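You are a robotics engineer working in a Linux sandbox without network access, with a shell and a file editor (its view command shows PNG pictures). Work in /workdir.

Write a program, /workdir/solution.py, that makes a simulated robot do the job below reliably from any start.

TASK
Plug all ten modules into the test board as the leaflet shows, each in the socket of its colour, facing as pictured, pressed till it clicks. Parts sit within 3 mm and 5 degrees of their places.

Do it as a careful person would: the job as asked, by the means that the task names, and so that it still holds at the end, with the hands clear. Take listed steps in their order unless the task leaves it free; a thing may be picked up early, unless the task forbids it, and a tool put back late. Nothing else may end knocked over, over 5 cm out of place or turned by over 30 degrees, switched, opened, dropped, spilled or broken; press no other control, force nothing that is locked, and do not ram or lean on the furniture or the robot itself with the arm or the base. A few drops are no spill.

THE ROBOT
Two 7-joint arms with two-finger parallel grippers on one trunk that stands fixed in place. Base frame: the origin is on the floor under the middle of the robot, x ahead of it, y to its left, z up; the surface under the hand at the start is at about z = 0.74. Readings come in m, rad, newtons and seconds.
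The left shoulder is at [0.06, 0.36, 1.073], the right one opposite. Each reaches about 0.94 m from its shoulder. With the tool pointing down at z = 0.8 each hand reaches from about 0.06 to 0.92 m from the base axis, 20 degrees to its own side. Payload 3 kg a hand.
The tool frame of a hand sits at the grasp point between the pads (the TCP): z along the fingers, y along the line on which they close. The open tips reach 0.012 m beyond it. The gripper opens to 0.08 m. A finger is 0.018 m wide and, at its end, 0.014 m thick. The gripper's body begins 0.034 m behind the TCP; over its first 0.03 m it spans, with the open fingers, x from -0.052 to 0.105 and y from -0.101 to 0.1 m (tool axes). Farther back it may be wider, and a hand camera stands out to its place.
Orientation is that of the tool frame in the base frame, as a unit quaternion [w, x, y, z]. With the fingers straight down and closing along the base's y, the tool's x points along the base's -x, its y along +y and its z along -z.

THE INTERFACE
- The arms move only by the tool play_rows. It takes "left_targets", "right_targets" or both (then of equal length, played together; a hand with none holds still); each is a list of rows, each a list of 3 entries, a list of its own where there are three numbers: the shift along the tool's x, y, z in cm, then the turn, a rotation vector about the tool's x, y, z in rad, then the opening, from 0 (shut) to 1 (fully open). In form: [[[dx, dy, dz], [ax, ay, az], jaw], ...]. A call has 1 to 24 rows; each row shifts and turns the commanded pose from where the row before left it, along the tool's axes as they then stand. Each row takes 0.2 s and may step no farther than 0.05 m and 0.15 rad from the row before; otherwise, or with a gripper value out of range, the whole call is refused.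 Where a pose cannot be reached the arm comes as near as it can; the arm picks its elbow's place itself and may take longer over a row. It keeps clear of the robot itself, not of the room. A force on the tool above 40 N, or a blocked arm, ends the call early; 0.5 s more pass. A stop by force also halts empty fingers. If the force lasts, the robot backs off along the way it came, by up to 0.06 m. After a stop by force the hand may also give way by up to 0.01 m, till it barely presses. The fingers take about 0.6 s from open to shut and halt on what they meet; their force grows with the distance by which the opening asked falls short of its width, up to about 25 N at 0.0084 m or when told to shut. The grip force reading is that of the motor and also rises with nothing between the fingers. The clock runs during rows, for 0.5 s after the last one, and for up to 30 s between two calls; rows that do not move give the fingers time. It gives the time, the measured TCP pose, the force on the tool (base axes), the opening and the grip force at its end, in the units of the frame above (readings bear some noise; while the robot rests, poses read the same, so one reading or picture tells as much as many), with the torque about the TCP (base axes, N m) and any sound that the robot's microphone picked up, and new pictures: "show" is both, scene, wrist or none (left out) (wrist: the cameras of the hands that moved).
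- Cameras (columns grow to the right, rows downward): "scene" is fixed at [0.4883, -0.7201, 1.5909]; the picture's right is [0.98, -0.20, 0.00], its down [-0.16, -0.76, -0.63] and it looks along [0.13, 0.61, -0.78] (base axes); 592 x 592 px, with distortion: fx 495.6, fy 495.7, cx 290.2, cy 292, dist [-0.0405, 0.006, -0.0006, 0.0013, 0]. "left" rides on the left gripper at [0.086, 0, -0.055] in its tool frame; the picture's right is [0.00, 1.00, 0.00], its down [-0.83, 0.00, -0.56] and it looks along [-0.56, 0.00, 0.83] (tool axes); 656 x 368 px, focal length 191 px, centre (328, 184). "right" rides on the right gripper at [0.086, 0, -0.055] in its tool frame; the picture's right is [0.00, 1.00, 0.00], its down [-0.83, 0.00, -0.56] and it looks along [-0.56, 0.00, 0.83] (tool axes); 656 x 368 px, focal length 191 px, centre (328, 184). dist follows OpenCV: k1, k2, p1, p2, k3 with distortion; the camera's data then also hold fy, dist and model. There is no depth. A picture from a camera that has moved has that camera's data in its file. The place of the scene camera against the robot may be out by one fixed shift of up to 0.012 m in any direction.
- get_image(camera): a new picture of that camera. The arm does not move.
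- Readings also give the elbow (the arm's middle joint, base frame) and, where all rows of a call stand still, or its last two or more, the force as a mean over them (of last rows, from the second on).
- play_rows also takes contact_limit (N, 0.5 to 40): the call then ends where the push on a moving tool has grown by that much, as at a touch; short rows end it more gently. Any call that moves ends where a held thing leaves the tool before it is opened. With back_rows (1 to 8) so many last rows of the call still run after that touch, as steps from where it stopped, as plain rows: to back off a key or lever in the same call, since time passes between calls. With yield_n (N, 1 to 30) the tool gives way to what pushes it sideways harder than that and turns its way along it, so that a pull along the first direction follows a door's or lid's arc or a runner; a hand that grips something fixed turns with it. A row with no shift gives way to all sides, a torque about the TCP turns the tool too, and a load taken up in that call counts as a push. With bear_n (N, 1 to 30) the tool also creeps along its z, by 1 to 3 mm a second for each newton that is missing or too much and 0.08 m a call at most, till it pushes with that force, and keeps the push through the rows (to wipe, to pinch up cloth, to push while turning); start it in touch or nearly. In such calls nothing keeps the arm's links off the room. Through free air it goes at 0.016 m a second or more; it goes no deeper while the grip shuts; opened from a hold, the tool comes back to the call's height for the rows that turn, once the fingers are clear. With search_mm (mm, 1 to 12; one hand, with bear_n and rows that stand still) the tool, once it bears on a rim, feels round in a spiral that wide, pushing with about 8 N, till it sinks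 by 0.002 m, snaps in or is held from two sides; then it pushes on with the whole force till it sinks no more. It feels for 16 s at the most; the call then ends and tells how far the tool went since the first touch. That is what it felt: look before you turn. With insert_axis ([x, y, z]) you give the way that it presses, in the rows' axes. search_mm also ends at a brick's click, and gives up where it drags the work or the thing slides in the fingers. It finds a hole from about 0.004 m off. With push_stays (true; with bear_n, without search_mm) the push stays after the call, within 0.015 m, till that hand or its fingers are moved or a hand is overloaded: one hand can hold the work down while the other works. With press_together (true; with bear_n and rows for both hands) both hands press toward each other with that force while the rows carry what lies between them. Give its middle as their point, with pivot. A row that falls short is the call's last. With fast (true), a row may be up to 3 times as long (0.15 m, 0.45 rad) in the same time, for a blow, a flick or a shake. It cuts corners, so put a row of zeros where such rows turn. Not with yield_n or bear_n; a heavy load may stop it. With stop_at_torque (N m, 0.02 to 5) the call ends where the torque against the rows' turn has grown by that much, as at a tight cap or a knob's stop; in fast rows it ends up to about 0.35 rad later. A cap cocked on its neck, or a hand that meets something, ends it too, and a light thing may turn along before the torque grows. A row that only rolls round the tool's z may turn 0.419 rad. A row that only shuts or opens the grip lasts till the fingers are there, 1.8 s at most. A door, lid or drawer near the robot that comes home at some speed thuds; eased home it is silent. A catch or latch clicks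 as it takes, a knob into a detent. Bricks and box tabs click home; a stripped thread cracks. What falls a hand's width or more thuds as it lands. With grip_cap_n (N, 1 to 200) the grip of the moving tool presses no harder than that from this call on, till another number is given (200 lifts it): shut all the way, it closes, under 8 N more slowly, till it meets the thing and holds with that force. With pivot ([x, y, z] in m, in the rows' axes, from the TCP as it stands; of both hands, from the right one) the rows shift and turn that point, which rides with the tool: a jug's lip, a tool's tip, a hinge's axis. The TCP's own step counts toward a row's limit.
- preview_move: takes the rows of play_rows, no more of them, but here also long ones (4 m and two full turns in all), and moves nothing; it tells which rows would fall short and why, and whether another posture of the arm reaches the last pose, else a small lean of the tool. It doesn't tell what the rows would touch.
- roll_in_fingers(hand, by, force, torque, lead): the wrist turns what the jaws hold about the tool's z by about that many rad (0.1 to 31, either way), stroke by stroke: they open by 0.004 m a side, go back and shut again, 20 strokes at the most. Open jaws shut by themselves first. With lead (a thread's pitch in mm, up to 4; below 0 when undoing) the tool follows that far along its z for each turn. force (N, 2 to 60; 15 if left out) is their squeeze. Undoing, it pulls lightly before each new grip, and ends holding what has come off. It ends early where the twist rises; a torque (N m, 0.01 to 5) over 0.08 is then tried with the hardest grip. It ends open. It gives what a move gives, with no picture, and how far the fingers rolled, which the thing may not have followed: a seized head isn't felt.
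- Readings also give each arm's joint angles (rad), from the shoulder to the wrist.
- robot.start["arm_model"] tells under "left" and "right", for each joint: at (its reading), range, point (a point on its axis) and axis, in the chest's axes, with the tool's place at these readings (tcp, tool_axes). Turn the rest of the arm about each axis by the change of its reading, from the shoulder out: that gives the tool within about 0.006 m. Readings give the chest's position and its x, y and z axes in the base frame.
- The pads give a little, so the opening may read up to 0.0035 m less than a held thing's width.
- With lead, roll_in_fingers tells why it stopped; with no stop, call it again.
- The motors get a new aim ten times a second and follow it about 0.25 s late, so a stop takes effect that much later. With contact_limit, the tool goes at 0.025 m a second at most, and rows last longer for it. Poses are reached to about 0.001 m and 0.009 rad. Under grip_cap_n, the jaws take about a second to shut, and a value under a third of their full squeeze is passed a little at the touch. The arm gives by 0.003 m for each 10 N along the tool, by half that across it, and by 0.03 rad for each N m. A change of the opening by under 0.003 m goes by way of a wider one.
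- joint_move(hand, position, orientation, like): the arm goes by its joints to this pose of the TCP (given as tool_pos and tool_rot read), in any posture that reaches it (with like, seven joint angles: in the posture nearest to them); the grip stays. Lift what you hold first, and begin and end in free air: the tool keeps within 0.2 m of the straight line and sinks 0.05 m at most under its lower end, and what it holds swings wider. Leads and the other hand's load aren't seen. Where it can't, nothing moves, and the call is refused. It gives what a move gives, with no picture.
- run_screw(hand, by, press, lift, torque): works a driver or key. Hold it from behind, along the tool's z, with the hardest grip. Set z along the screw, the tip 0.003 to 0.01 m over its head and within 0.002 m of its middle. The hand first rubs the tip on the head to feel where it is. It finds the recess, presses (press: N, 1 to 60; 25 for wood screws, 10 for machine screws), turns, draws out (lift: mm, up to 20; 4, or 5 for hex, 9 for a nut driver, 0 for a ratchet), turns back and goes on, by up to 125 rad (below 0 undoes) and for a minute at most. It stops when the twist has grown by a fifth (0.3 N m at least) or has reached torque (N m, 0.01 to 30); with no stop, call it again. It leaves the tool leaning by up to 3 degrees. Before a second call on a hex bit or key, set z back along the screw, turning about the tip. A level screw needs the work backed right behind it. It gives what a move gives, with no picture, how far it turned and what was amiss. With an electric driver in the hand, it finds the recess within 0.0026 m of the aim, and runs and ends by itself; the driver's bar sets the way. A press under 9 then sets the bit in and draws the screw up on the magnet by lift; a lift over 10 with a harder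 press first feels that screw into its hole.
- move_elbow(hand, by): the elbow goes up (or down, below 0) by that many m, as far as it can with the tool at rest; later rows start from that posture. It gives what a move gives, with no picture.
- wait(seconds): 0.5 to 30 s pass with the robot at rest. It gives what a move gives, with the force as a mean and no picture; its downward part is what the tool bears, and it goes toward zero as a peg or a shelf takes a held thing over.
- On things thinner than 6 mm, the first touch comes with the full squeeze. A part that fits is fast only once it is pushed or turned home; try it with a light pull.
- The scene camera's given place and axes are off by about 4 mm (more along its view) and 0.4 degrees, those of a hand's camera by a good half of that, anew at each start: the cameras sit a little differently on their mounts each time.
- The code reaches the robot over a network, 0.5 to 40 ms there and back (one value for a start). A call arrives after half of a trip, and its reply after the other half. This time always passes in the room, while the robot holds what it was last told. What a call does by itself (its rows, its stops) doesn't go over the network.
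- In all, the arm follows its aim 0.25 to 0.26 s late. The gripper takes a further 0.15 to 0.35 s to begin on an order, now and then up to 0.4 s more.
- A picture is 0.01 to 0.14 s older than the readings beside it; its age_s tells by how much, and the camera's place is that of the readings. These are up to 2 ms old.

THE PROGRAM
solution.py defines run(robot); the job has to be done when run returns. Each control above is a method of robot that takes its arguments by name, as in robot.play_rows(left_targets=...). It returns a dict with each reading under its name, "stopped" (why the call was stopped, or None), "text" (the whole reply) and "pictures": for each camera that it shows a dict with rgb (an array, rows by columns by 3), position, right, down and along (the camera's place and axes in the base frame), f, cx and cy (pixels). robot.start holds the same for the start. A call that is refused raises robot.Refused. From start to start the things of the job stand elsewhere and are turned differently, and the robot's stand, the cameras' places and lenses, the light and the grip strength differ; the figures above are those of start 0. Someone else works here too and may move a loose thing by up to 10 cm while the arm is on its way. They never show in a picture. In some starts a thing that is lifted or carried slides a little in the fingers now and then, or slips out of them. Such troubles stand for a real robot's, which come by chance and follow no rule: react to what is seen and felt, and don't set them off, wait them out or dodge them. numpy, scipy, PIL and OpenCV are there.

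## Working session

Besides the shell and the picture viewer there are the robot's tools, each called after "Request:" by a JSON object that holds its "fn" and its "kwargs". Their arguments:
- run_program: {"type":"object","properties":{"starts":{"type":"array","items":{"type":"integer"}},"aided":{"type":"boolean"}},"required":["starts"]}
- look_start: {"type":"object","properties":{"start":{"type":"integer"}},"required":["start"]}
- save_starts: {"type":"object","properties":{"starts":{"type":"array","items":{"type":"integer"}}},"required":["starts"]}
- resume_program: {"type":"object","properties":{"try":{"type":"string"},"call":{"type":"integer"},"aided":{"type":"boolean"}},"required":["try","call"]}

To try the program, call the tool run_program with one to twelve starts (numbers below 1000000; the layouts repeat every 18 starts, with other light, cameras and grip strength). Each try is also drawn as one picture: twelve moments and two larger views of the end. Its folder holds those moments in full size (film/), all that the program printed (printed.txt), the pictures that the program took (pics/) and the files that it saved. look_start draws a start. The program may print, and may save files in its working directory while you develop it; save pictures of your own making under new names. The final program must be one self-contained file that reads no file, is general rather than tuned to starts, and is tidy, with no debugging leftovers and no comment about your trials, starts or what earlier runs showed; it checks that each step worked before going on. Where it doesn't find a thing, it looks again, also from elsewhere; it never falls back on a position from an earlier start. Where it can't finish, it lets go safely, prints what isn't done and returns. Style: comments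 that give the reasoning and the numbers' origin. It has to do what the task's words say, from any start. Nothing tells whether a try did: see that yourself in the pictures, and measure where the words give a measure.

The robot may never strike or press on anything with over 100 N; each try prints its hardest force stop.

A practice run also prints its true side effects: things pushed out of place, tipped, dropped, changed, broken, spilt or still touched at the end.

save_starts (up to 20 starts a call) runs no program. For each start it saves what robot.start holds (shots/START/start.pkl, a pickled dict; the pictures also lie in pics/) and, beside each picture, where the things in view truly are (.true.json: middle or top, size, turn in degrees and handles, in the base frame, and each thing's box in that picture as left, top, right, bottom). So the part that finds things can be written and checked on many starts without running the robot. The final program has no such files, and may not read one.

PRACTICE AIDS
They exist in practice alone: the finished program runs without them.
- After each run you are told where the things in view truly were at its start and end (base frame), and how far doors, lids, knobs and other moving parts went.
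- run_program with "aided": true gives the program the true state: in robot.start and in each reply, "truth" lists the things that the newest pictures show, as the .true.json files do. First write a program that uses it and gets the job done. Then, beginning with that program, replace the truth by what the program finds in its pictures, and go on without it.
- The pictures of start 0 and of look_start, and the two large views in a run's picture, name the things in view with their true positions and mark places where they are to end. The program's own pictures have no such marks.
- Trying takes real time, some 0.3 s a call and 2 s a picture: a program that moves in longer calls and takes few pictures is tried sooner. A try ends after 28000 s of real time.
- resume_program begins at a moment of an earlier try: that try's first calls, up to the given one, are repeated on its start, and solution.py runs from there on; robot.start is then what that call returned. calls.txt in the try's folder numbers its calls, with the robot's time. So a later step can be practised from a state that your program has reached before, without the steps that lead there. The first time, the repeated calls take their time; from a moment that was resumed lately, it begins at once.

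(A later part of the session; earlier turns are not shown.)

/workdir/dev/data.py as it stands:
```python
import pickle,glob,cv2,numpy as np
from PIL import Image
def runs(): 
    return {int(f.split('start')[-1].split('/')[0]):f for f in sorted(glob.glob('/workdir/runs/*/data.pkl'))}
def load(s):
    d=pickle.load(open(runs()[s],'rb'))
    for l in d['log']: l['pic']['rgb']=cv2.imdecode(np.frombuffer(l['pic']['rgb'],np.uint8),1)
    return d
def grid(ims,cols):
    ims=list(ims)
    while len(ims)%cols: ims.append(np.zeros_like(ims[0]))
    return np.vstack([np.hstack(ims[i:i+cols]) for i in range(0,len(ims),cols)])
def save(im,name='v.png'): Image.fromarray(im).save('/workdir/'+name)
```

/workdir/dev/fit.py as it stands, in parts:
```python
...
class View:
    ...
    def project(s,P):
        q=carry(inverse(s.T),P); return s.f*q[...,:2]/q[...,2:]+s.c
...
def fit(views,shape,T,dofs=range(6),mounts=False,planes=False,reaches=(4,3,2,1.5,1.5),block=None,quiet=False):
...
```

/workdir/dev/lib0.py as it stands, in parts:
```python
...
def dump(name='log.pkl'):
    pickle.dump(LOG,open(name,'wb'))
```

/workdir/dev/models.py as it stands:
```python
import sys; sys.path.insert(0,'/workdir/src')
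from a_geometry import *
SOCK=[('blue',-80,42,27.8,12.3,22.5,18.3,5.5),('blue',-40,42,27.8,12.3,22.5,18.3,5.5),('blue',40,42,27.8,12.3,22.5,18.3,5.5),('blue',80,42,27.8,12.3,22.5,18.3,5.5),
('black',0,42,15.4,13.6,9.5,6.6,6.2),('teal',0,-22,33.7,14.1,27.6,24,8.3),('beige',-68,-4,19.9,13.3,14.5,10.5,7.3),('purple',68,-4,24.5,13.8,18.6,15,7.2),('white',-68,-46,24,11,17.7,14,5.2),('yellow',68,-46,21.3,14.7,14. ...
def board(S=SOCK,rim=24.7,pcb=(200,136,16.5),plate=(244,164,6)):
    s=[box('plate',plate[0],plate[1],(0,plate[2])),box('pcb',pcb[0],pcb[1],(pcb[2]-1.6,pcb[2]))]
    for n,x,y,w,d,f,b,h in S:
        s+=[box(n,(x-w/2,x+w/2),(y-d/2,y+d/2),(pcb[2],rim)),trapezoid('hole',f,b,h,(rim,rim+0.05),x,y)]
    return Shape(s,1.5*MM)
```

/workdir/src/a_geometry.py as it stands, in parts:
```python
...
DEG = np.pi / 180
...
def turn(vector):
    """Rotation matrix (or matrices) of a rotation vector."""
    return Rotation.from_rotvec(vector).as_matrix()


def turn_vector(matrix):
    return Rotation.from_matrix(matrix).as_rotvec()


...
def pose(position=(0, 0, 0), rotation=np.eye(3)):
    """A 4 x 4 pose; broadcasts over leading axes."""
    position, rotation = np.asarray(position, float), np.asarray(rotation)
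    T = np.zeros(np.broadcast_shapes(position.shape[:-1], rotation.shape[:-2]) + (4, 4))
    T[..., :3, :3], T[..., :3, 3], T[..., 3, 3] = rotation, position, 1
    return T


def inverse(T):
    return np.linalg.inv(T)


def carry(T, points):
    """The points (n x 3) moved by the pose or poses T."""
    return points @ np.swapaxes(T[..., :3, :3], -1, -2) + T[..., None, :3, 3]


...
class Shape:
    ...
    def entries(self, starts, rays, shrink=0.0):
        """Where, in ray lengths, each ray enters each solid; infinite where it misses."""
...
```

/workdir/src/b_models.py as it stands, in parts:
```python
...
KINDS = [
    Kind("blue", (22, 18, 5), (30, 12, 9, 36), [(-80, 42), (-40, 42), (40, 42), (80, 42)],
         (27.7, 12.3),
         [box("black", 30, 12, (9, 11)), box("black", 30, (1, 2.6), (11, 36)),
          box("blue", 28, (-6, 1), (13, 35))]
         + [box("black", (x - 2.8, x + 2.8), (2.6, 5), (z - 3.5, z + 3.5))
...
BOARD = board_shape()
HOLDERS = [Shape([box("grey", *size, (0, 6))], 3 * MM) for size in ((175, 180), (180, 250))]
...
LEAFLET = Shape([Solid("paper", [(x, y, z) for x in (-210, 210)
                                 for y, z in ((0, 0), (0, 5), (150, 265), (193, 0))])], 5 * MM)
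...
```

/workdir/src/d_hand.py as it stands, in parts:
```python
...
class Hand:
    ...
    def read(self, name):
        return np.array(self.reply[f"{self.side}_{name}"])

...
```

```bash
cd /workdir/dev; cat > perhand.py <<'E'
import sys; sys.path.insert(0,'/workdir')
from fit import View,fit,mprint,measure
from data import *
ns={}; exec(open('../src/a_geometry.py').read()+open('../src/b_models.py').read(),ns); globals().update(ns)
lab=pickle.load(open('lab.pkl','rb'))
for s in (110,118,120,123,126,127,142):
    d=load(s); m=lab[s]['mount']
    for l in d['log']: l['v']=View(l['pic'],l['side'],m)
    b=[t for t in d['things'] if t['name']=='green stock bin'][0]['centre']
    T0=pose((b[0]-0.32,b[1]-0.58,0.74),turn(-Z*np.pi/2)); t=str(s)
    for h in m:
        bv=[l['v'] for l in d['log'] if l['side']==h]
        T=fit(bv,BOARD,lab[s]['board'],dofs=(0,1,2,5),mounts=True,reaches=(3,2,2,1.5,1.5),quiet=True)
        e=inverse(T0)@T; t+=f" {h} {(e[:3,3]*1e3).round(2)} {np.degrees(turn_vector(e[:3,:3]))[2].round(2)}"
        res=[]
        for l in d['log']:
            if l['side']==h and l['tag']=='board':
                T1=fit([l['v']],BOARD,T,dofs=(0,1,2),reaches=(3,2,1.5),quiet=True); res.append(((T1-T)[:3,3]*1e3).round(1).tolist())
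        t+=str(res)+'\n'
    print(t,end='')
E
time python3 perhand.py
```

```text
110 left [-0.05  0.83 -0.34] -0.04[[-0.2, -0.1, 0.2], [0.2, -0.3, 0.5], [0.0, 0.1, -0.1], [0.1, -0.1, 0.3]]
 right [-0.48 -0.11 -0.98] 0.0[[0.0, 0.1, 0.0], [0.1, -0.0, 0.4], [-0.2, 0.1, -0.1], [0.2, 0.1, -0.2]]
118 left [ 0.02 -0.43 -0.16] -0.02[[0.0, 0.0, 0.0], [0.0, -0.2, 0.0], [-0.1, 0.5, -0.2], [0.1, 0.1, -0.3]]
 right [ 1.23 -0.01 -0.43] -0.02[[-0.1, -0.1, 0.2], [0.2, 0.0, 0.2], [0.0, -0.1, 0.2], [-0.1, 0.0, -0.0]]
120 left [ 0.08 -0.33  0.11] -0.05[[-0.2, 0.1, 0.0], [0.1, -0.3, 0.0], [0.1, 0.1, 0.0], [-0.0, 0.1, -0.2]]
 right [ 1.32 -0.34 -0.92] -0.02[[0.0, -0.3, 0.0], [0.1, 0.1, 0.2], [-0.1, 0.1, 0.0], [0.1, 0.2, -0.1]]
123 left [ 0.59  0.05 -0.28] -0.02[[-0.1, 0.2, 0.3], [0.2, -0.1, 0.4], [-0.1, -0.0, 0.0], [0.1, -0.1, 0.1]]
 right [ 0.3   1.31 -1.13] -0.03[[-0.0, -0.0, 0.2], [0.2, 0.1, 0.1], [-0.0, 0.2, -0.2], [-0.0, -0.1, 0.0]]
126 left [-0.27 -0.07 -0.04] 0.04[[-0.1, -0.1, 0.2], [-0.0, -0.2, 0.2], [0.1, 0.0, 0.4], [-0.1, 0.1, -0.2]]
 right [ 0.83 -0.11 -0.71] 0.01[[0.1, 0.2, 0.2], [0.0, 0.1, 0.3], [0.0, -0.1, 0.2], [-0.0, 0.1, -0.1]]
127 left [ 0.63 -0.37 -0.36] -0.04[[0.2, 0.0, 0.1], [-0.9, 0.1, -0.2], [0.1, -0.0, 0.2], [0.0, -0.1, -0.0]]
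 right [ 1.59  0.84 -0.38] -0.06[[-0.3, 0.1, 0.5], [0.0, 0.0, 0.5], [0.1, 0.2, 0.6], [0.1, 0.1, 0.1]]
142 left [-0.29  0.68 -4.7 ] -0.01[[-0.1, -0.1, 0.2], [0.2, -0.4, 0.4], [0.2, 0.1, 0.2], [-0.0, 0.3, 0.9]]
 right [-0.4  -0.82 -1.15] -0.02[[-0.0, -0.0, 0.0], [0.1, 0.2, 0.1], [-0.0, 0.1, 0.0], [0.0, 0.0, 0.0]]
real	0m12.492s
user	0m23.328s
sys	0m0.163s
```

```bash
cd /workdir/dev; cat > colours.py <<'E'
import sys; sys.path.insert(0,'/workdir')
from fit import View,fit,mprint,measure
from data import *
ns={}; exec(open('../src/a_geometry.py').read()+open('../src/b_models.py').read(),ns); globals().update(ns)
lab=pickle.load(open('lab.pkl','rb')); K={k.name:k for k in KINDS}
rng=np.random.default_rng(0); out=[]; mats=[]
def labels(v,shape,T,uv):
    C=inverse(T)@v.T; rays=np.c_[(uv-v.c)/v.f,np.ones(len(uv))]@C[:3,:3].T
    e=shape.entries(C[None,:3,3],rays); return np.where(np.isfinite(e.min(1)),e.argmin(1),-1)
def sample(v,shape,T,n,tag,s,k,extra=None):
    uv=v.project(carry(T,shape.corners)); lo=np.clip(uv.min(0),3,[652,235]); hi=np.clip(uv.max(0),3,[652,235])
    if (hi-lo).min()<5: return
    uv=rng.integers(lo,hi,(n,2)); L=[labels(v,shape,T,uv+d) for d in ((0,0),(1,0),(-1,0),(0,1),(0,-1))]
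    P=np.array([x.paint for x in shape.solids]+['none']); L=[P[l] for l in L]; ok=np.all([l==L[0] for l in L],0)&(L[0]!='none')
    for p in set(L[0][ok]):
        i=ok&(L[0]==p); out.append((tag,p,s,k,v.hand,v.rgb[uv[i,1],uv[i,0]]))
for s in runs():
    d=load(s); m=lab[s]['mount']
    for l in d['log']: l['v']=View(l['pic'],l['side'],m)
    fixed=[(BOARD,lab[s]['board'],'board')]
    for t in d['things']:
        T=pose(t['centre'][:2]+[0.74],turn(Z*t['yaw']*DEG))
        if 'holder' in t['name']: fixed.append((HOLDERS['speed' not in t['name']],T,'holder'))
        if t['name']=='leaflet': fixed.append((LEAFLET,T@pose((0,-0.0965,0)),'leaflet'))
    for k,l in enumerate(d['log']):
        v=l['v']
        for sh,T,tag in fixed:
            if (carry(inverse(v.T)@T,sh.corners)[:,2]>0.01).all(): sample(v,sh,T,1500 if tag=='board' else 300,tag,s,k)
        uv=rng.integers((0,0),(656,236),(600,2)); C=v.T; rays=np.c_[(uv-v.c)/v.f,np.ones(len(uv))]@C[:3,:3].T
        G=C[:3,3]+rays*((0.74-C[2,3])/rays[:,2:]); b=lab[s]['board'][:3,3]
        ok=(rays[:,2]<0)&(abs(G[:,1]-b[1])<0.68)&(G[:,0]>b[0]-0.42)&(G[:,0]<b[0]+0.24)
        for sh,T,tag in fixed: ok&=labels(v,sh,T,uv)<0
        for t in d['things']: ok&=np.linalg.norm(v.project(np.array([t['centre']]))-uv,axis=1)>30
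        out.append(('mat','mat',s,k,v.hand,v.rgb[uv[ok,1],uv[ok,0]]))
    for t in d['things']:
        ks=[k for k,l in enumerate(d['log']) if l['tag']==(t['name'],tuple(t['centre']))]
        if not ks or t['tilt']>2 or max(t['size'])>0.05: continue
        if not all(any(a['centre']==t['centre'] for a in d['log'][k]['truth']) for k in ks): continue
        kind=K[t['name'].split()[0]]; vs=[d['log'][k]['v'] for k in ks]
        T=pose(t['centre'][:2]+[t['foot_top_z'][0]],turn(Z*t['yaw']*DEG))
        T=fit(vs,kind.shape,T,dofs=(0,1,2,5),reaches=(3,2,1.5),quiet=True)
        for k in ks: sample(d['log'][k]['v'],kind.shape,T,700,kind.name,s,k)
pickle.dump(out,open('col.pkl','wb'))
E
time python3 colours.py; python3 - <<'E'
import pickle,numpy as np
o=pickle.load(open('/workdir/dev/col.pkl','rb'))
np.set_printoptions(precision=2,suppress=True,linewidth=200)
for s in sorted({a[2] for a in o})[::2]:
    t=str(s)
    for h in ('left','right'):
        m=np.array([np.median(np.log(a[5]+8.),0) for a in o if a[2]==s and a[4]==h and a[1]=='mat' and len(a[5])>50])
        g=np.array([np.median(np.log(a[5]+8.),0) for a in o if a[2]==s and a[4]==h and a[0]=='holder' and len(a[5])>20])
        f=lambda m:np.c_[m.mean(1),m[:,0]-m[:,1],m[:,2]-m[:,1]]
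        t+=f" | mat {f(m).mean(0)} sd {f(m).std(0)} grey {f(g).mean(0)}"
    print(t)
E
```

```text
108 | mat [ 4.26 -0.21  0.28] sd [0.16 0.02 0.02] grey [ 4.51 -0.03  0.05] | mat [ 4.57 -0.19  0.26] sd [0.19 0.02 0.02] grey [ 4.64 -0.03  0.04]
110 | mat [ 4.2  -0.17  0.23] sd [0.15 0.02 0.02] grey [ 4.21 -0.01  0.02] | mat [ 4.37 -0.19  0.27] sd [0.16 0.02 0.02] grey [ 4.53 -0.03  0.05]
112 | mat [ 4.25 -0.21  0.27] sd [0.15 0.02 0.02] grey [ 4.43 -0.04  0.05] | mat [ 4.24 -0.21  0.28] sd [0.17 0.02 0.01] grey [ 4.42 -0.05  0.06]
114 | mat [ 4.4  -0.21  0.29] sd [0.11 0.02 0.02] grey [ 4.47 -0.05  0.07] | mat [ 4.37 -0.22  0.26] sd [0.12 0.02 0.02] grey [ 4.53 -0.07  0.05]
117 | mat [ 4.32 -0.21  0.25] sd [0.11 0.02 0.01] grey [ 4.48 -0.05  0.04] | mat [ 4.35 -0.18  0.24] sd [0.16 0.02 0.02] grey [ 4.54 -0.02  0.02]
119 | mat [ 4.45 -0.21  0.29] sd [0.1  0.02 0.02] grey [ 4.64 -0.04  0.07] | mat [ 4.51 -0.2   0.28] sd [0.09 0.02 0.02] grey [ 4.7  -0.03  0.06]
121 | mat [ 4.57 -0.18  0.22] sd [0.13 0.02 0.02] grey [ 4.67 -0.   -0.01] | mat [ 4.65 -0.19  0.23] sd [0.14 0.02 0.03] grey [ 4.76 -0.03  0.01]
123 | mat [ 4.59 -0.25  0.29] sd [0.11 0.02 0.02] grey [ 4.7  -0.08  0.07] | mat [ 4.64 -0.21  0.27] sd [0.14 0.03 0.02] grey [ 4.66 -0.05  0.06]
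125 | mat [ 4.48 -0.22  0.28] sd [0.09 0.02 0.02] grey [ 4.64 -0.05  0.06] | mat [ 4.39 -0.21  0.27] sd [0.13 0.02 0.02] grey [ 4.57 -0.06  0.06]
127 | mat [ 4.45 -0.21  0.31] sd [0.08 0.02 0.02] grey [ 4.69 -0.05  0.09] | mat [ 4.46 -0.25  0.3 ] sd [0.1  0.02 0.02] grey [ 4.66 -0.1   0.09]
142 | mat [ 4.48 -0.19  0.22] sd [0.07 0.02 0.02] grey [ 4.63 -0.03  0.01] | mat [ 4.66 -0.18  0.23] sd [0.1  0.02 0.02] grey [ 4.75 -0.02  0.01]
real	0m19.797s
user	0m32.218s
sys	0m0.158s
```

```bash
cd /workdir; ls; ls src dev; cat src/a_geometry.py
```

```text
dev
m0.png
m1.png
pics
runs
shots
solution.py
src
start0
tab.py
v.png
v2.png
v3.png
dev:
ba.py
brd.py
col.pkl
collect_main.py
colours.py
data.py
fing.py
fit.py
fitboard.py
fitmods.py
fitunder.py
geo.py
he11.npy
lab.pkl
label.py
leaf.py
lib0.py
m11.pkl
models.py
mods.py
mont.py
orb.py
orth.py
ortho.py
perhand.py
show.py

src:
a_geometry.py
b_models.py
d_hand.py
import functools
import itertools

import cv2
import numpy as np
from scipy import ndimage
from scipy.spatial import ConvexHull
from scipy.spatial.transform import Rotation

MM = 1e-3
DEG = np.pi / 180
X, Y, Z = np.eye(3)
TABLE = 0.740  # height of the mat, as felt with the finger tips


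# ------------------------------------------------------------------ geometry

def turn(vector):
    """Rotation matrix (or matrices) of a rotation vector."""
    return Rotation.from_rotvec(vector).as_matrix()


def turn_vector(matrix):
    return Rotation.from_matrix(matrix).as_rotvec()


def unit(v):
    return v / np.maximum(np.linalg.norm(v, axis=-1, keepdims=True), 1e-12)


def pose(position=(0, 0, 0), rotation=np.eye(3)):
    """A 4 x 4 pose; broadcasts over leading axes."""
    position, rotation = np.asarray(position, float), np.asarray(rotation)
    T = np.zeros(np.broadcast_shapes(position.shape[:-1], rotation.shape[:-2]) + (4, 4))
    T[..., :3, :3], T[..., :3, 3], T[..., 3, 3] = rotation, position, 1
    return T


def inverse(T):
    return np.linalg.inv(T)


def carry(T, points):
    """The points (n x 3) moved by the pose or poses T."""
    return points @ np.swapaxes(T[..., :3, :3], -1, -2) + T[..., None, :3, 3]


def spread(n):
    """n directions spread evenly over the sphere (Fibonacci spiral)."""
    z = 1 - (2 * np.arange(n) + 1) / n
    a = np.arange(n) * np.pi * (3 - 5 ** 0.5)
    return np.stack([np.sqrt(1 - z * z) * np.cos(a), np.sqrt(1 - z * z) * np.sin(a), z], 1)


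class Solid:
    """A convex piece of one paint, given by its corners in mm."""

    def __init__(self, paint, corners):
        self.paint = paint
        hull = ConvexHull(np.asarray(corners, float) * MM)
        self.corners = hull.points[hull.vertices]
        self.triangles, self.facing = hull.points[hull.simplices], hull.equations[:, :3]
        _, first = np.unique(np.round(self.facing, 4) + 0.0, axis=0, return_index=True)
        self.planes = hull.equations[first]
        self.edges = [(*np.delete(self.triangles[i], k, 0), self.facing[i], self.facing[j])
                      for i, around in enumerate(hull.neighbors) for k, j in enumerate(around)
                      if i < j and self.facing[i] @ self.facing[j] < 0.9999]


def box(paint, xs, ys, zs, bevel=0.0):
    """A box; a single number for a side means that length, centred on zero."""
    spans = np.array([(-s / 2, s / 2) if np.isscalar(s) else s for s in (xs, ys, zs)], float)
    middle, half = spans.mean(1), np.ptp(spans, axis=1) / 2
    return Solid(paint, [middle + np.array(sign) * (half - bevel * (1 - axis))
                         for sign in itertools.product((-1, 1), repeat=3) for axis in np.eye(3)])


def prism(paint, outline, zs):
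    return Solid(paint, [(x, y, z) for x, y in outline for z in zs])


def disc(paint, x, y, radius, zs, sides=12):
    a = (np.arange(sides) + 0.5) * 2 * np.pi / sides
    return prism(paint, zip(x + radius * np.cos(a), y + radius * np.sin(a)), zs)


def trapezoid(paint, front, back, depth, zs, x=0.0, y=0.0):
    return prism(paint, [(x + s * w / 2, y + d / 2) for s in (-1, 1)
                         for w, d in ((front, -depth), (back, depth))], zs)


class Shape:
    """Solids that move together, with points sampled along their edges."""

    def __init__(self, solids, step=1.0 * MM):
        self.solids = solids
        self.corners = np.vstack([s.corners for s in solids])
        self.planes = np.vstack([s.planes for s in solids]).astype(np.float32)
        self.first = np.cumsum([0] + [len(s.planes) for s in solids[:-1]])
        rows = []
        for k, solid in enumerate(solids):
            for a, b, left, right in solid.edges:
                length = np.linalg.norm(b - a)
                n = int(length / step + 0.7)
                rows += [(*(a + (b - a) * (i + 0.5) / n), *(b - a) / length, *left, *right, k)
                         for i in range(n)]
        rows = np.array(rows)
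        # An edge buried in, or running on flush into, a solid of the same paint shows nothing.
        paints = np.array([s.paint for s in solids])
        owner = rows[:, 12].astype(int)
        twins = (paints[owner, None] == paints) & (owner[:, None] != np.arange(len(solids)))
        rows = rows[~(twins & (self.gaps(rows[:, :3]) < 0.01 * MM)).any(1)]
        self.points, self.tangents, self.left, self.right = np.split(rows[:, :12], 4, axis=1)
        self.owner = rows[:, 12].astype(int)
        self.sharp = (self.left * self.right).sum(1) < 0.45

    def gaps(self, points):
        """About how far each point lies outside each solid (below zero: inside)."""
        heights = points.astype(np.float32) @ self.planes[:, :3].T + self.planes[:, 3]
        return np.maximum.reduceat(heights, self.first, axis=-1)

    def entries(self, starts, rays, shrink=0.0):
        """Where, in ray lengths, each ray enters each solid; infinite where it misses."""
        heights = starts.astype(np.float32) @ self.planes[:, :3].T + (self.planes[:, 3] + shrink)
        slopes = rays.astype(np.float32) @ self.planes[:, :3].T
        slopes[slopes == 0] = 1e-12
        t = -heights / slopes
        enter = np.maximum.reduceat(np.where(slopes < 0, t, 0), self.first, axis=-1)
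        leave = np.minimum.reduceat(np.where(slopes > 0, t, np.inf), self.first, axis=-1)
        return np.where(enter < leave, enter, np.inf)

    def hides(self, points, eye):
        """Whether the shape stands between each point and the eye."""
        return self.entries(points, eye - points, 0.02 * MM).min(-1) < 1

    def outline(self, eye):
        """Indices of the edge points that show from the eye: rims and sharp creases."""
        sight = eye - self.points
        left, right = (sight * self.left).sum(1) > 0, (sight * self.right).sum(1) > 0
        index = np.nonzero((left != right) | (left & self.sharp))[0]
        return index[~self.hides(self.points[index], eye)]
```

```bash
cd /workdir; cat src/b_models.py; cat src/d_hand.py
```

```text
# -------------------------------------------------------------------- models
# Sizes are in mm, measured by fitting edges to hand camera pictures. A module's frame lies in
# the middle of its pin's foot, and when it is plugged its axes are the board's: x to the
# right, y away from the robot. Pins and sockets are trapezoids with the wide side in front.

def wire_loop():
    """The red loop on the power plug: five bends of a wire 4 mm thick."""
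    bends = [(25, 0)] + [(29.6, a) for a in np.radians([0, 45, 90, 135, 180])] + [(25, np.pi)]
    u = np.radians(np.arange(22.5, 360, 45))
    radius = 4.5 + 2 * np.cos(u)
    rings = [np.stack([radius * np.cos(a), 2 * np.sin(u), z + radius * np.sin(a)], 1)
             for z, a in bends]
    return [Solid("red", np.vstack(pair)) for pair in zip(rings, rings[1:])]


class Kind:
    """A kind of module: its looks, the part that can be gripped and its sockets."""

    def __init__(self, name, pin, body, sockets, housing, solids):
        self.name, self.pin, self.sockets, self.housing = name, pin, sockets, housing
        self.shape = Shape([trapezoid("pin", *pin, (0, 9))] + solids)
        width, depth, bottom, top = body
        self.body = np.array([[-width / 2, -depth / 2, bottom], [width / 2, depth / 2, top]]) * MM
        self.middle = self.body.mean(0)


# In the leaflet's order. The features stand where the leaflet has them.
KINDS = [
    Kind("blue", (22, 18, 5), (30, 12, 9, 36), [(-80, 42), (-40, 42), (40, 42), (80, 42)],
         (27.7, 12.3),
         [box("black", 30, 12, (9, 11)), box("black", 30, (1, 2.6), (11, 36)),
          box("blue", 28, (-6, 1), (13, 35))]
         + [box("black", (x - 2.8, x + 2.8), (2.6, 5), (z - 3.5, z + 3.5))
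            for x in (-9, 0, 9) for z in (19, 29)]),
    Kind("black", (9, 6, 6), (13.2, 13.2, 12, 36), [(0, 42)], (15.4, 13.6),
         [box("black", 16, 14, (9, 12)), disc("black", 0, 0, 6.6, (12, 35.5)),
          disc("white", 0, 0, 5.2, (35.5, 36)), box("white", 3.6, (-6.7, -6), (14, 34))]),
    Kind("teal", (27, 23.5, 8), (36, 36, 9, 28), [(0, -22.3)], (33.7, 14.1),
         [box("teal", 36, 36, (9, 28), 1.5), box("white", 6.3, (-6.4, 1.6), (28, 28.2)),
          prism("white", [(-8, 1.6), (8, 1.6), (0, 12)], (28, 28.2))]
         + [disc("black", x, y, 1.8, (28, 28.2), 8) for x in (-13.2, 13.2) for y in (-13.2, 13.2)]),
    Kind("beige", (14, 10, 7), (26, 26, 9, 22), [(-68, -3.6)], (19.9, 13.3),
         [box("metal", 26, 26, (9, 16)), box("beige", 24, 24, (16, 22), 0.7),
          box("white", 17, 17, (22, 22.1)), disc("dot", 0, -2.6, 1.3, (22.1, 22.5), 8)]),
    Kind("purple", (18, 14.5, 6.8), (32, 22, 9, 24), [(68, -3.7)], (24.4, 13.7),
         [box("purple", 32, 22, (9, 20)), box("purple", (-16, 6), 21.6, (20, 24)),
          disc("gold", 11.3, 0, 3, (20, 24))]),
    Kind("white", (17, 13.5, 4.8), (28, 14, 9, 24), [(-68, -46.3)], (24, 11),
         [box("white", 28, 14, (9, 24), 1), disc("gold", 9.5, 0, 2.4, (24, 26.5), 6),
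          disc("black", 9.5, 0, 1.5, (26.5, 37), 8)]),
    Kind("yellow", (14.5, 11, 8), (21, 12, 9, 25), [(68, -46.3)], (21.2, 14.6),
         [box("yellow", 21, 12, (9, 25), 1)] + wire_loop()),
]

SEAT, RIM = 16.3 * MM, 24.6 * MM  # over the table: a plugged module's foot, a socket's rim


def board_shape():
    solids = [box("grey", 243, 163.4, (0, 5.8)), box("green", 200, 136, (14.4, 16))]
    for kind in KINDS:
        (w, d), (front, back, depth) = kind.housing, kind.pin
        for x, y in kind.sockets:
            solids += [box(kind.name, (x - w / 2, x + w / 2), (y - d / 2, y + d / 2), (16, 24.6)),
                       trapezoid("hole", front + 0.5, back + 0.4, depth + 0.4, (24.6, 24.7), x, y)]
    return Shape(solids, 2 * MM)


BOARD = board_shape()
HOLDERS = [Shape([box("grey", *size, (0, 6))], 3 * MM) for size in ((175, 180), (180, 250))]
# The leaflet leans back by 30 degrees; its frame lies under the middle of its lower edge.
LEAFLET = Shape([Solid("paper", [(x, y, z) for x in (-210, 210)
                                 for y, z in ((0, 0), (0, 5), (150, 265), (193, 0))])], 5 * MM)


@functools.lru_cache(None)
def hand_shape(inner, outer):
    """The hand with its fingers anywhere between two openings (mm), in the tool's frame."""
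    solids = [Solid("hand", [(x, y, z) for y in (-101, 101)
                             for x, z in ((-32, -34), (32, -34), (-52, -42), (-52, -90), (45, -90))]),
              Solid("hand", [(x, y, z) for y in (-25, 25)
                             for x, z in ((30, -40), (70, -46), (99, -51), (106, -64), (30, -100))]),
              disc("hand", 0, 0, 62, (-260, -90), 8)]
    for side in (-1, 1):
        near, far = side * inner / 2, side * (outer / 2 + 14.5)
        solids += [Solid("hand", [(s * x, y, z) for s in (-1, 1) for y in (near, far)
                                  for x, z in ((6.5, 12.3), (9.2, 9), (9.2, -6))]),
                   Solid("hand", [(s * x, y, z) for s in (-1, 1) for x, y, z in (
                       (9.5, near + side * 9, -4), (9.5, far, -4),
                       (13, near + side * 9, -34), (13, far + side * 18, -34))])]
    return Shape(solids, 3 * MM)

# ---------------------------------------------------------------------- arms

DOWN = np.diag([-1.0, 1.0, -1.0])  # the tool pointing down, its camera on the robot's side
LENS = pose((0.086, 0, -0.055), unit(np.array([[0, 1, 0], [-0.829, 0, -0.559], [-0.559, 0, 0.829]])).T)
OPEN = 80  # mm
CRUISE = TABLE + 70 * MM  # plugged modules stand 53 mm high


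class Setback(Exception):
    """A step did not go as planned; look again and plan anew."""


def attitude(yaw, lean=(0, 0, 0)):
    return turn(lean) @ turn(np.multiply.outer(yaw, Z)) @ DOWN


def lean_of(T):
    """The level rotation vector that tips the tool from straight down to how it points."""
    return unit(np.cross(-Z, T[..., :3, 2])) * np.arccos(np.clip(-T[..., 2, 2], -1, 1))[..., None]


def near_angle(angle, to):
    return (angle - to + np.pi) % (2 * np.pi) - np.pi + to


def raised(T, by):
    return pose(T[..., :3, 3] + np.multiply.outer(by, Z), T[..., :3, :3])


def glide(stations):
    """Poses through stations (place, lean, yaw), easing at each, within the limits of a row."""
    steps = []
    for a, b in zip(stations, stations[1:]):
        d = b - a
        size = max(np.linalg.norm(d[:3]) / 0.047, (np.linalg.norm(d[3:6]) + abs(d[6])) / 0.14)
        t = np.linspace(0, 1, int(1.5 * size + 1.999) if size < 1e-3 else int(1.5 * size) + 2)[1:]
        steps += list(a + np.outer(t * t * (3 - 2 * t), d))
    steps = np.array(steps or stations[-1:])
    return pose(steps[:, :3], attitude(steps[:, 6], steps[:, 3:6]))


class Hand:
    """One arm with its gripper and camera."""

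    def __init__(self, robot, side):
        self.robot, self.side, self.reply = robot, side, robot.start
        self.sign = 1 if side == "left" else -1
        model = robot.start["arm_model"][side]
        self.shoulder = np.add(robot.start["chest position"], model["point"][0])
        self.mid_roll = np.mean(model["range"][6])
        self.mount = np.eye(4)  # how the camera really sits, in its nominal frame
        self.opening = OPEN
        self.width = None  # of what it holds
        self.home = pose((0.44, 0.42 * self.sign, 1.04), DOWN)

    def read(self, name):
        return np.array(self.reply[f"{self.side}_{name}"])

    @property
    def pose(self):
        rotation = Rotation.from_quat(np.roll(self.read("tool_rot"), -1))
        return pose(self.read("tool_pos"), rotation.as_matrix())

    def reach(self, T):
        """The arm's spare length at these poses, and about how its last joint would stand.

        From the arm model: the wrist lies 207 mm up the tool and 88 mm to the side of it, and
        at most 719 mm from the shoulder.
        """
        x, z = T[..., :3, 0], T[..., :3, 2]
        back = self.shoulder - (T[..., :3, 3] - 0.207 * z)
        side = unit(back - z * (back * z).sum(-1, keepdims=True))
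        roll = self.sign * np.arctan2((np.cross(x, side) * z).sum(-1), (x * side).sum(-1))
        return 0.719 - np.linalg.norm(back - 0.088 * side, axis=-1), near_angle(roll, self.mid_roll)

    def strain(self, T):
        """Zero for easy poses, one at the arm's limits, infinite beyond them."""
        spare, roll = self.reach(T)
        twist = abs(roll - self.mid_roll)
        strain = np.clip(1 - spare / 0.04, 0, None) + np.clip((twist - 2.2) / 0.6, 0, None)
        return np.where((spare < 0) | (twist > 2.8), np.inf, strain)

    def station(self, T, roll=None):
        """A pose as place, lean and yaw, with the yaw wound the way that the wrist can turn."""
        lean = lean_of(T)
        flat = turn(-lean) @ T[:3, :3] @ DOWN
        out = T[:3, 3] - 0.207 * T[:3, 2] - self.shoulder
        wound = np.arctan2(out[1], out[0]) + self.sign * (self.reach(T)[1] if roll is None else roll)
        return np.r_[T[:3, 3], lean, near_angle(np.arctan2(flat[1, 0], flat[0, 0]), wound)]

    def here(self):
        return self.station(self.pose, self.read("joint angles")[6])

    def rows(self, poses):
        poses = np.concatenate([[self.pose], poses])
        return [[(step[:3, 3] * 100).tolist(), turn_vector(step[:3, :3]).tolist(), self.opening / OPEN]
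                for step in inverse(poses[:-1]) @ poses[1:]]

    def play(self, poses=(), rest=2, **options):
        """Runs through the poses, then rests for some rows. Tells why it stopped, if it did."""
        rows = self.rows(poses) if len(poses) else []
        rows += [[[0, 0, 0], [0, 0, 0], self.opening / OPEN]] * rest
        while rows:
            part, rows = rows[:24], rows[24:]
            self.reply = self.robot.play_rows(**{self.side + "_targets": part}, **options)
            if self.width and self.read("gripper_width") < self.width / 2:
                raise Setback("the module has left the fingers")
            if self.reply["stopped"]:
                return self.reply["stopped"]

    def line(self, goal):
        start = self.here()
        end = self.station(goal)
        end[6] = near_angle(end[6], start[6])
        return glide([start, end])

    def settle(self, goal):
        """The arm stops up to 2 mm beside its aim; a small further move takes most of that out."""
        for _ in range(3):
            error = inverse(self.pose) @ goal
            shift, angle = np.linalg.norm(error[:3, 3]), np.linalg.norm(turn_vector(error[:3, :3]))
            if shift < 0.6 * MM and angle < 0.45 * DEG:
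                return
            if shift > 15 * MM or angle > 6 * DEG or self.play(self.line(goal), rest=3):
                raise Setback("the arm did not get to its place")

    def can_play(self, poses):
        picked = poses[np.unique(np.linspace(0, len(poses) - 1, 24).round().astype(int))]
        reply = self.robot.preview_move(**{self.side + "_targets": self.rows(picked)})
        return "every row is in reach" in reply["text"]
```

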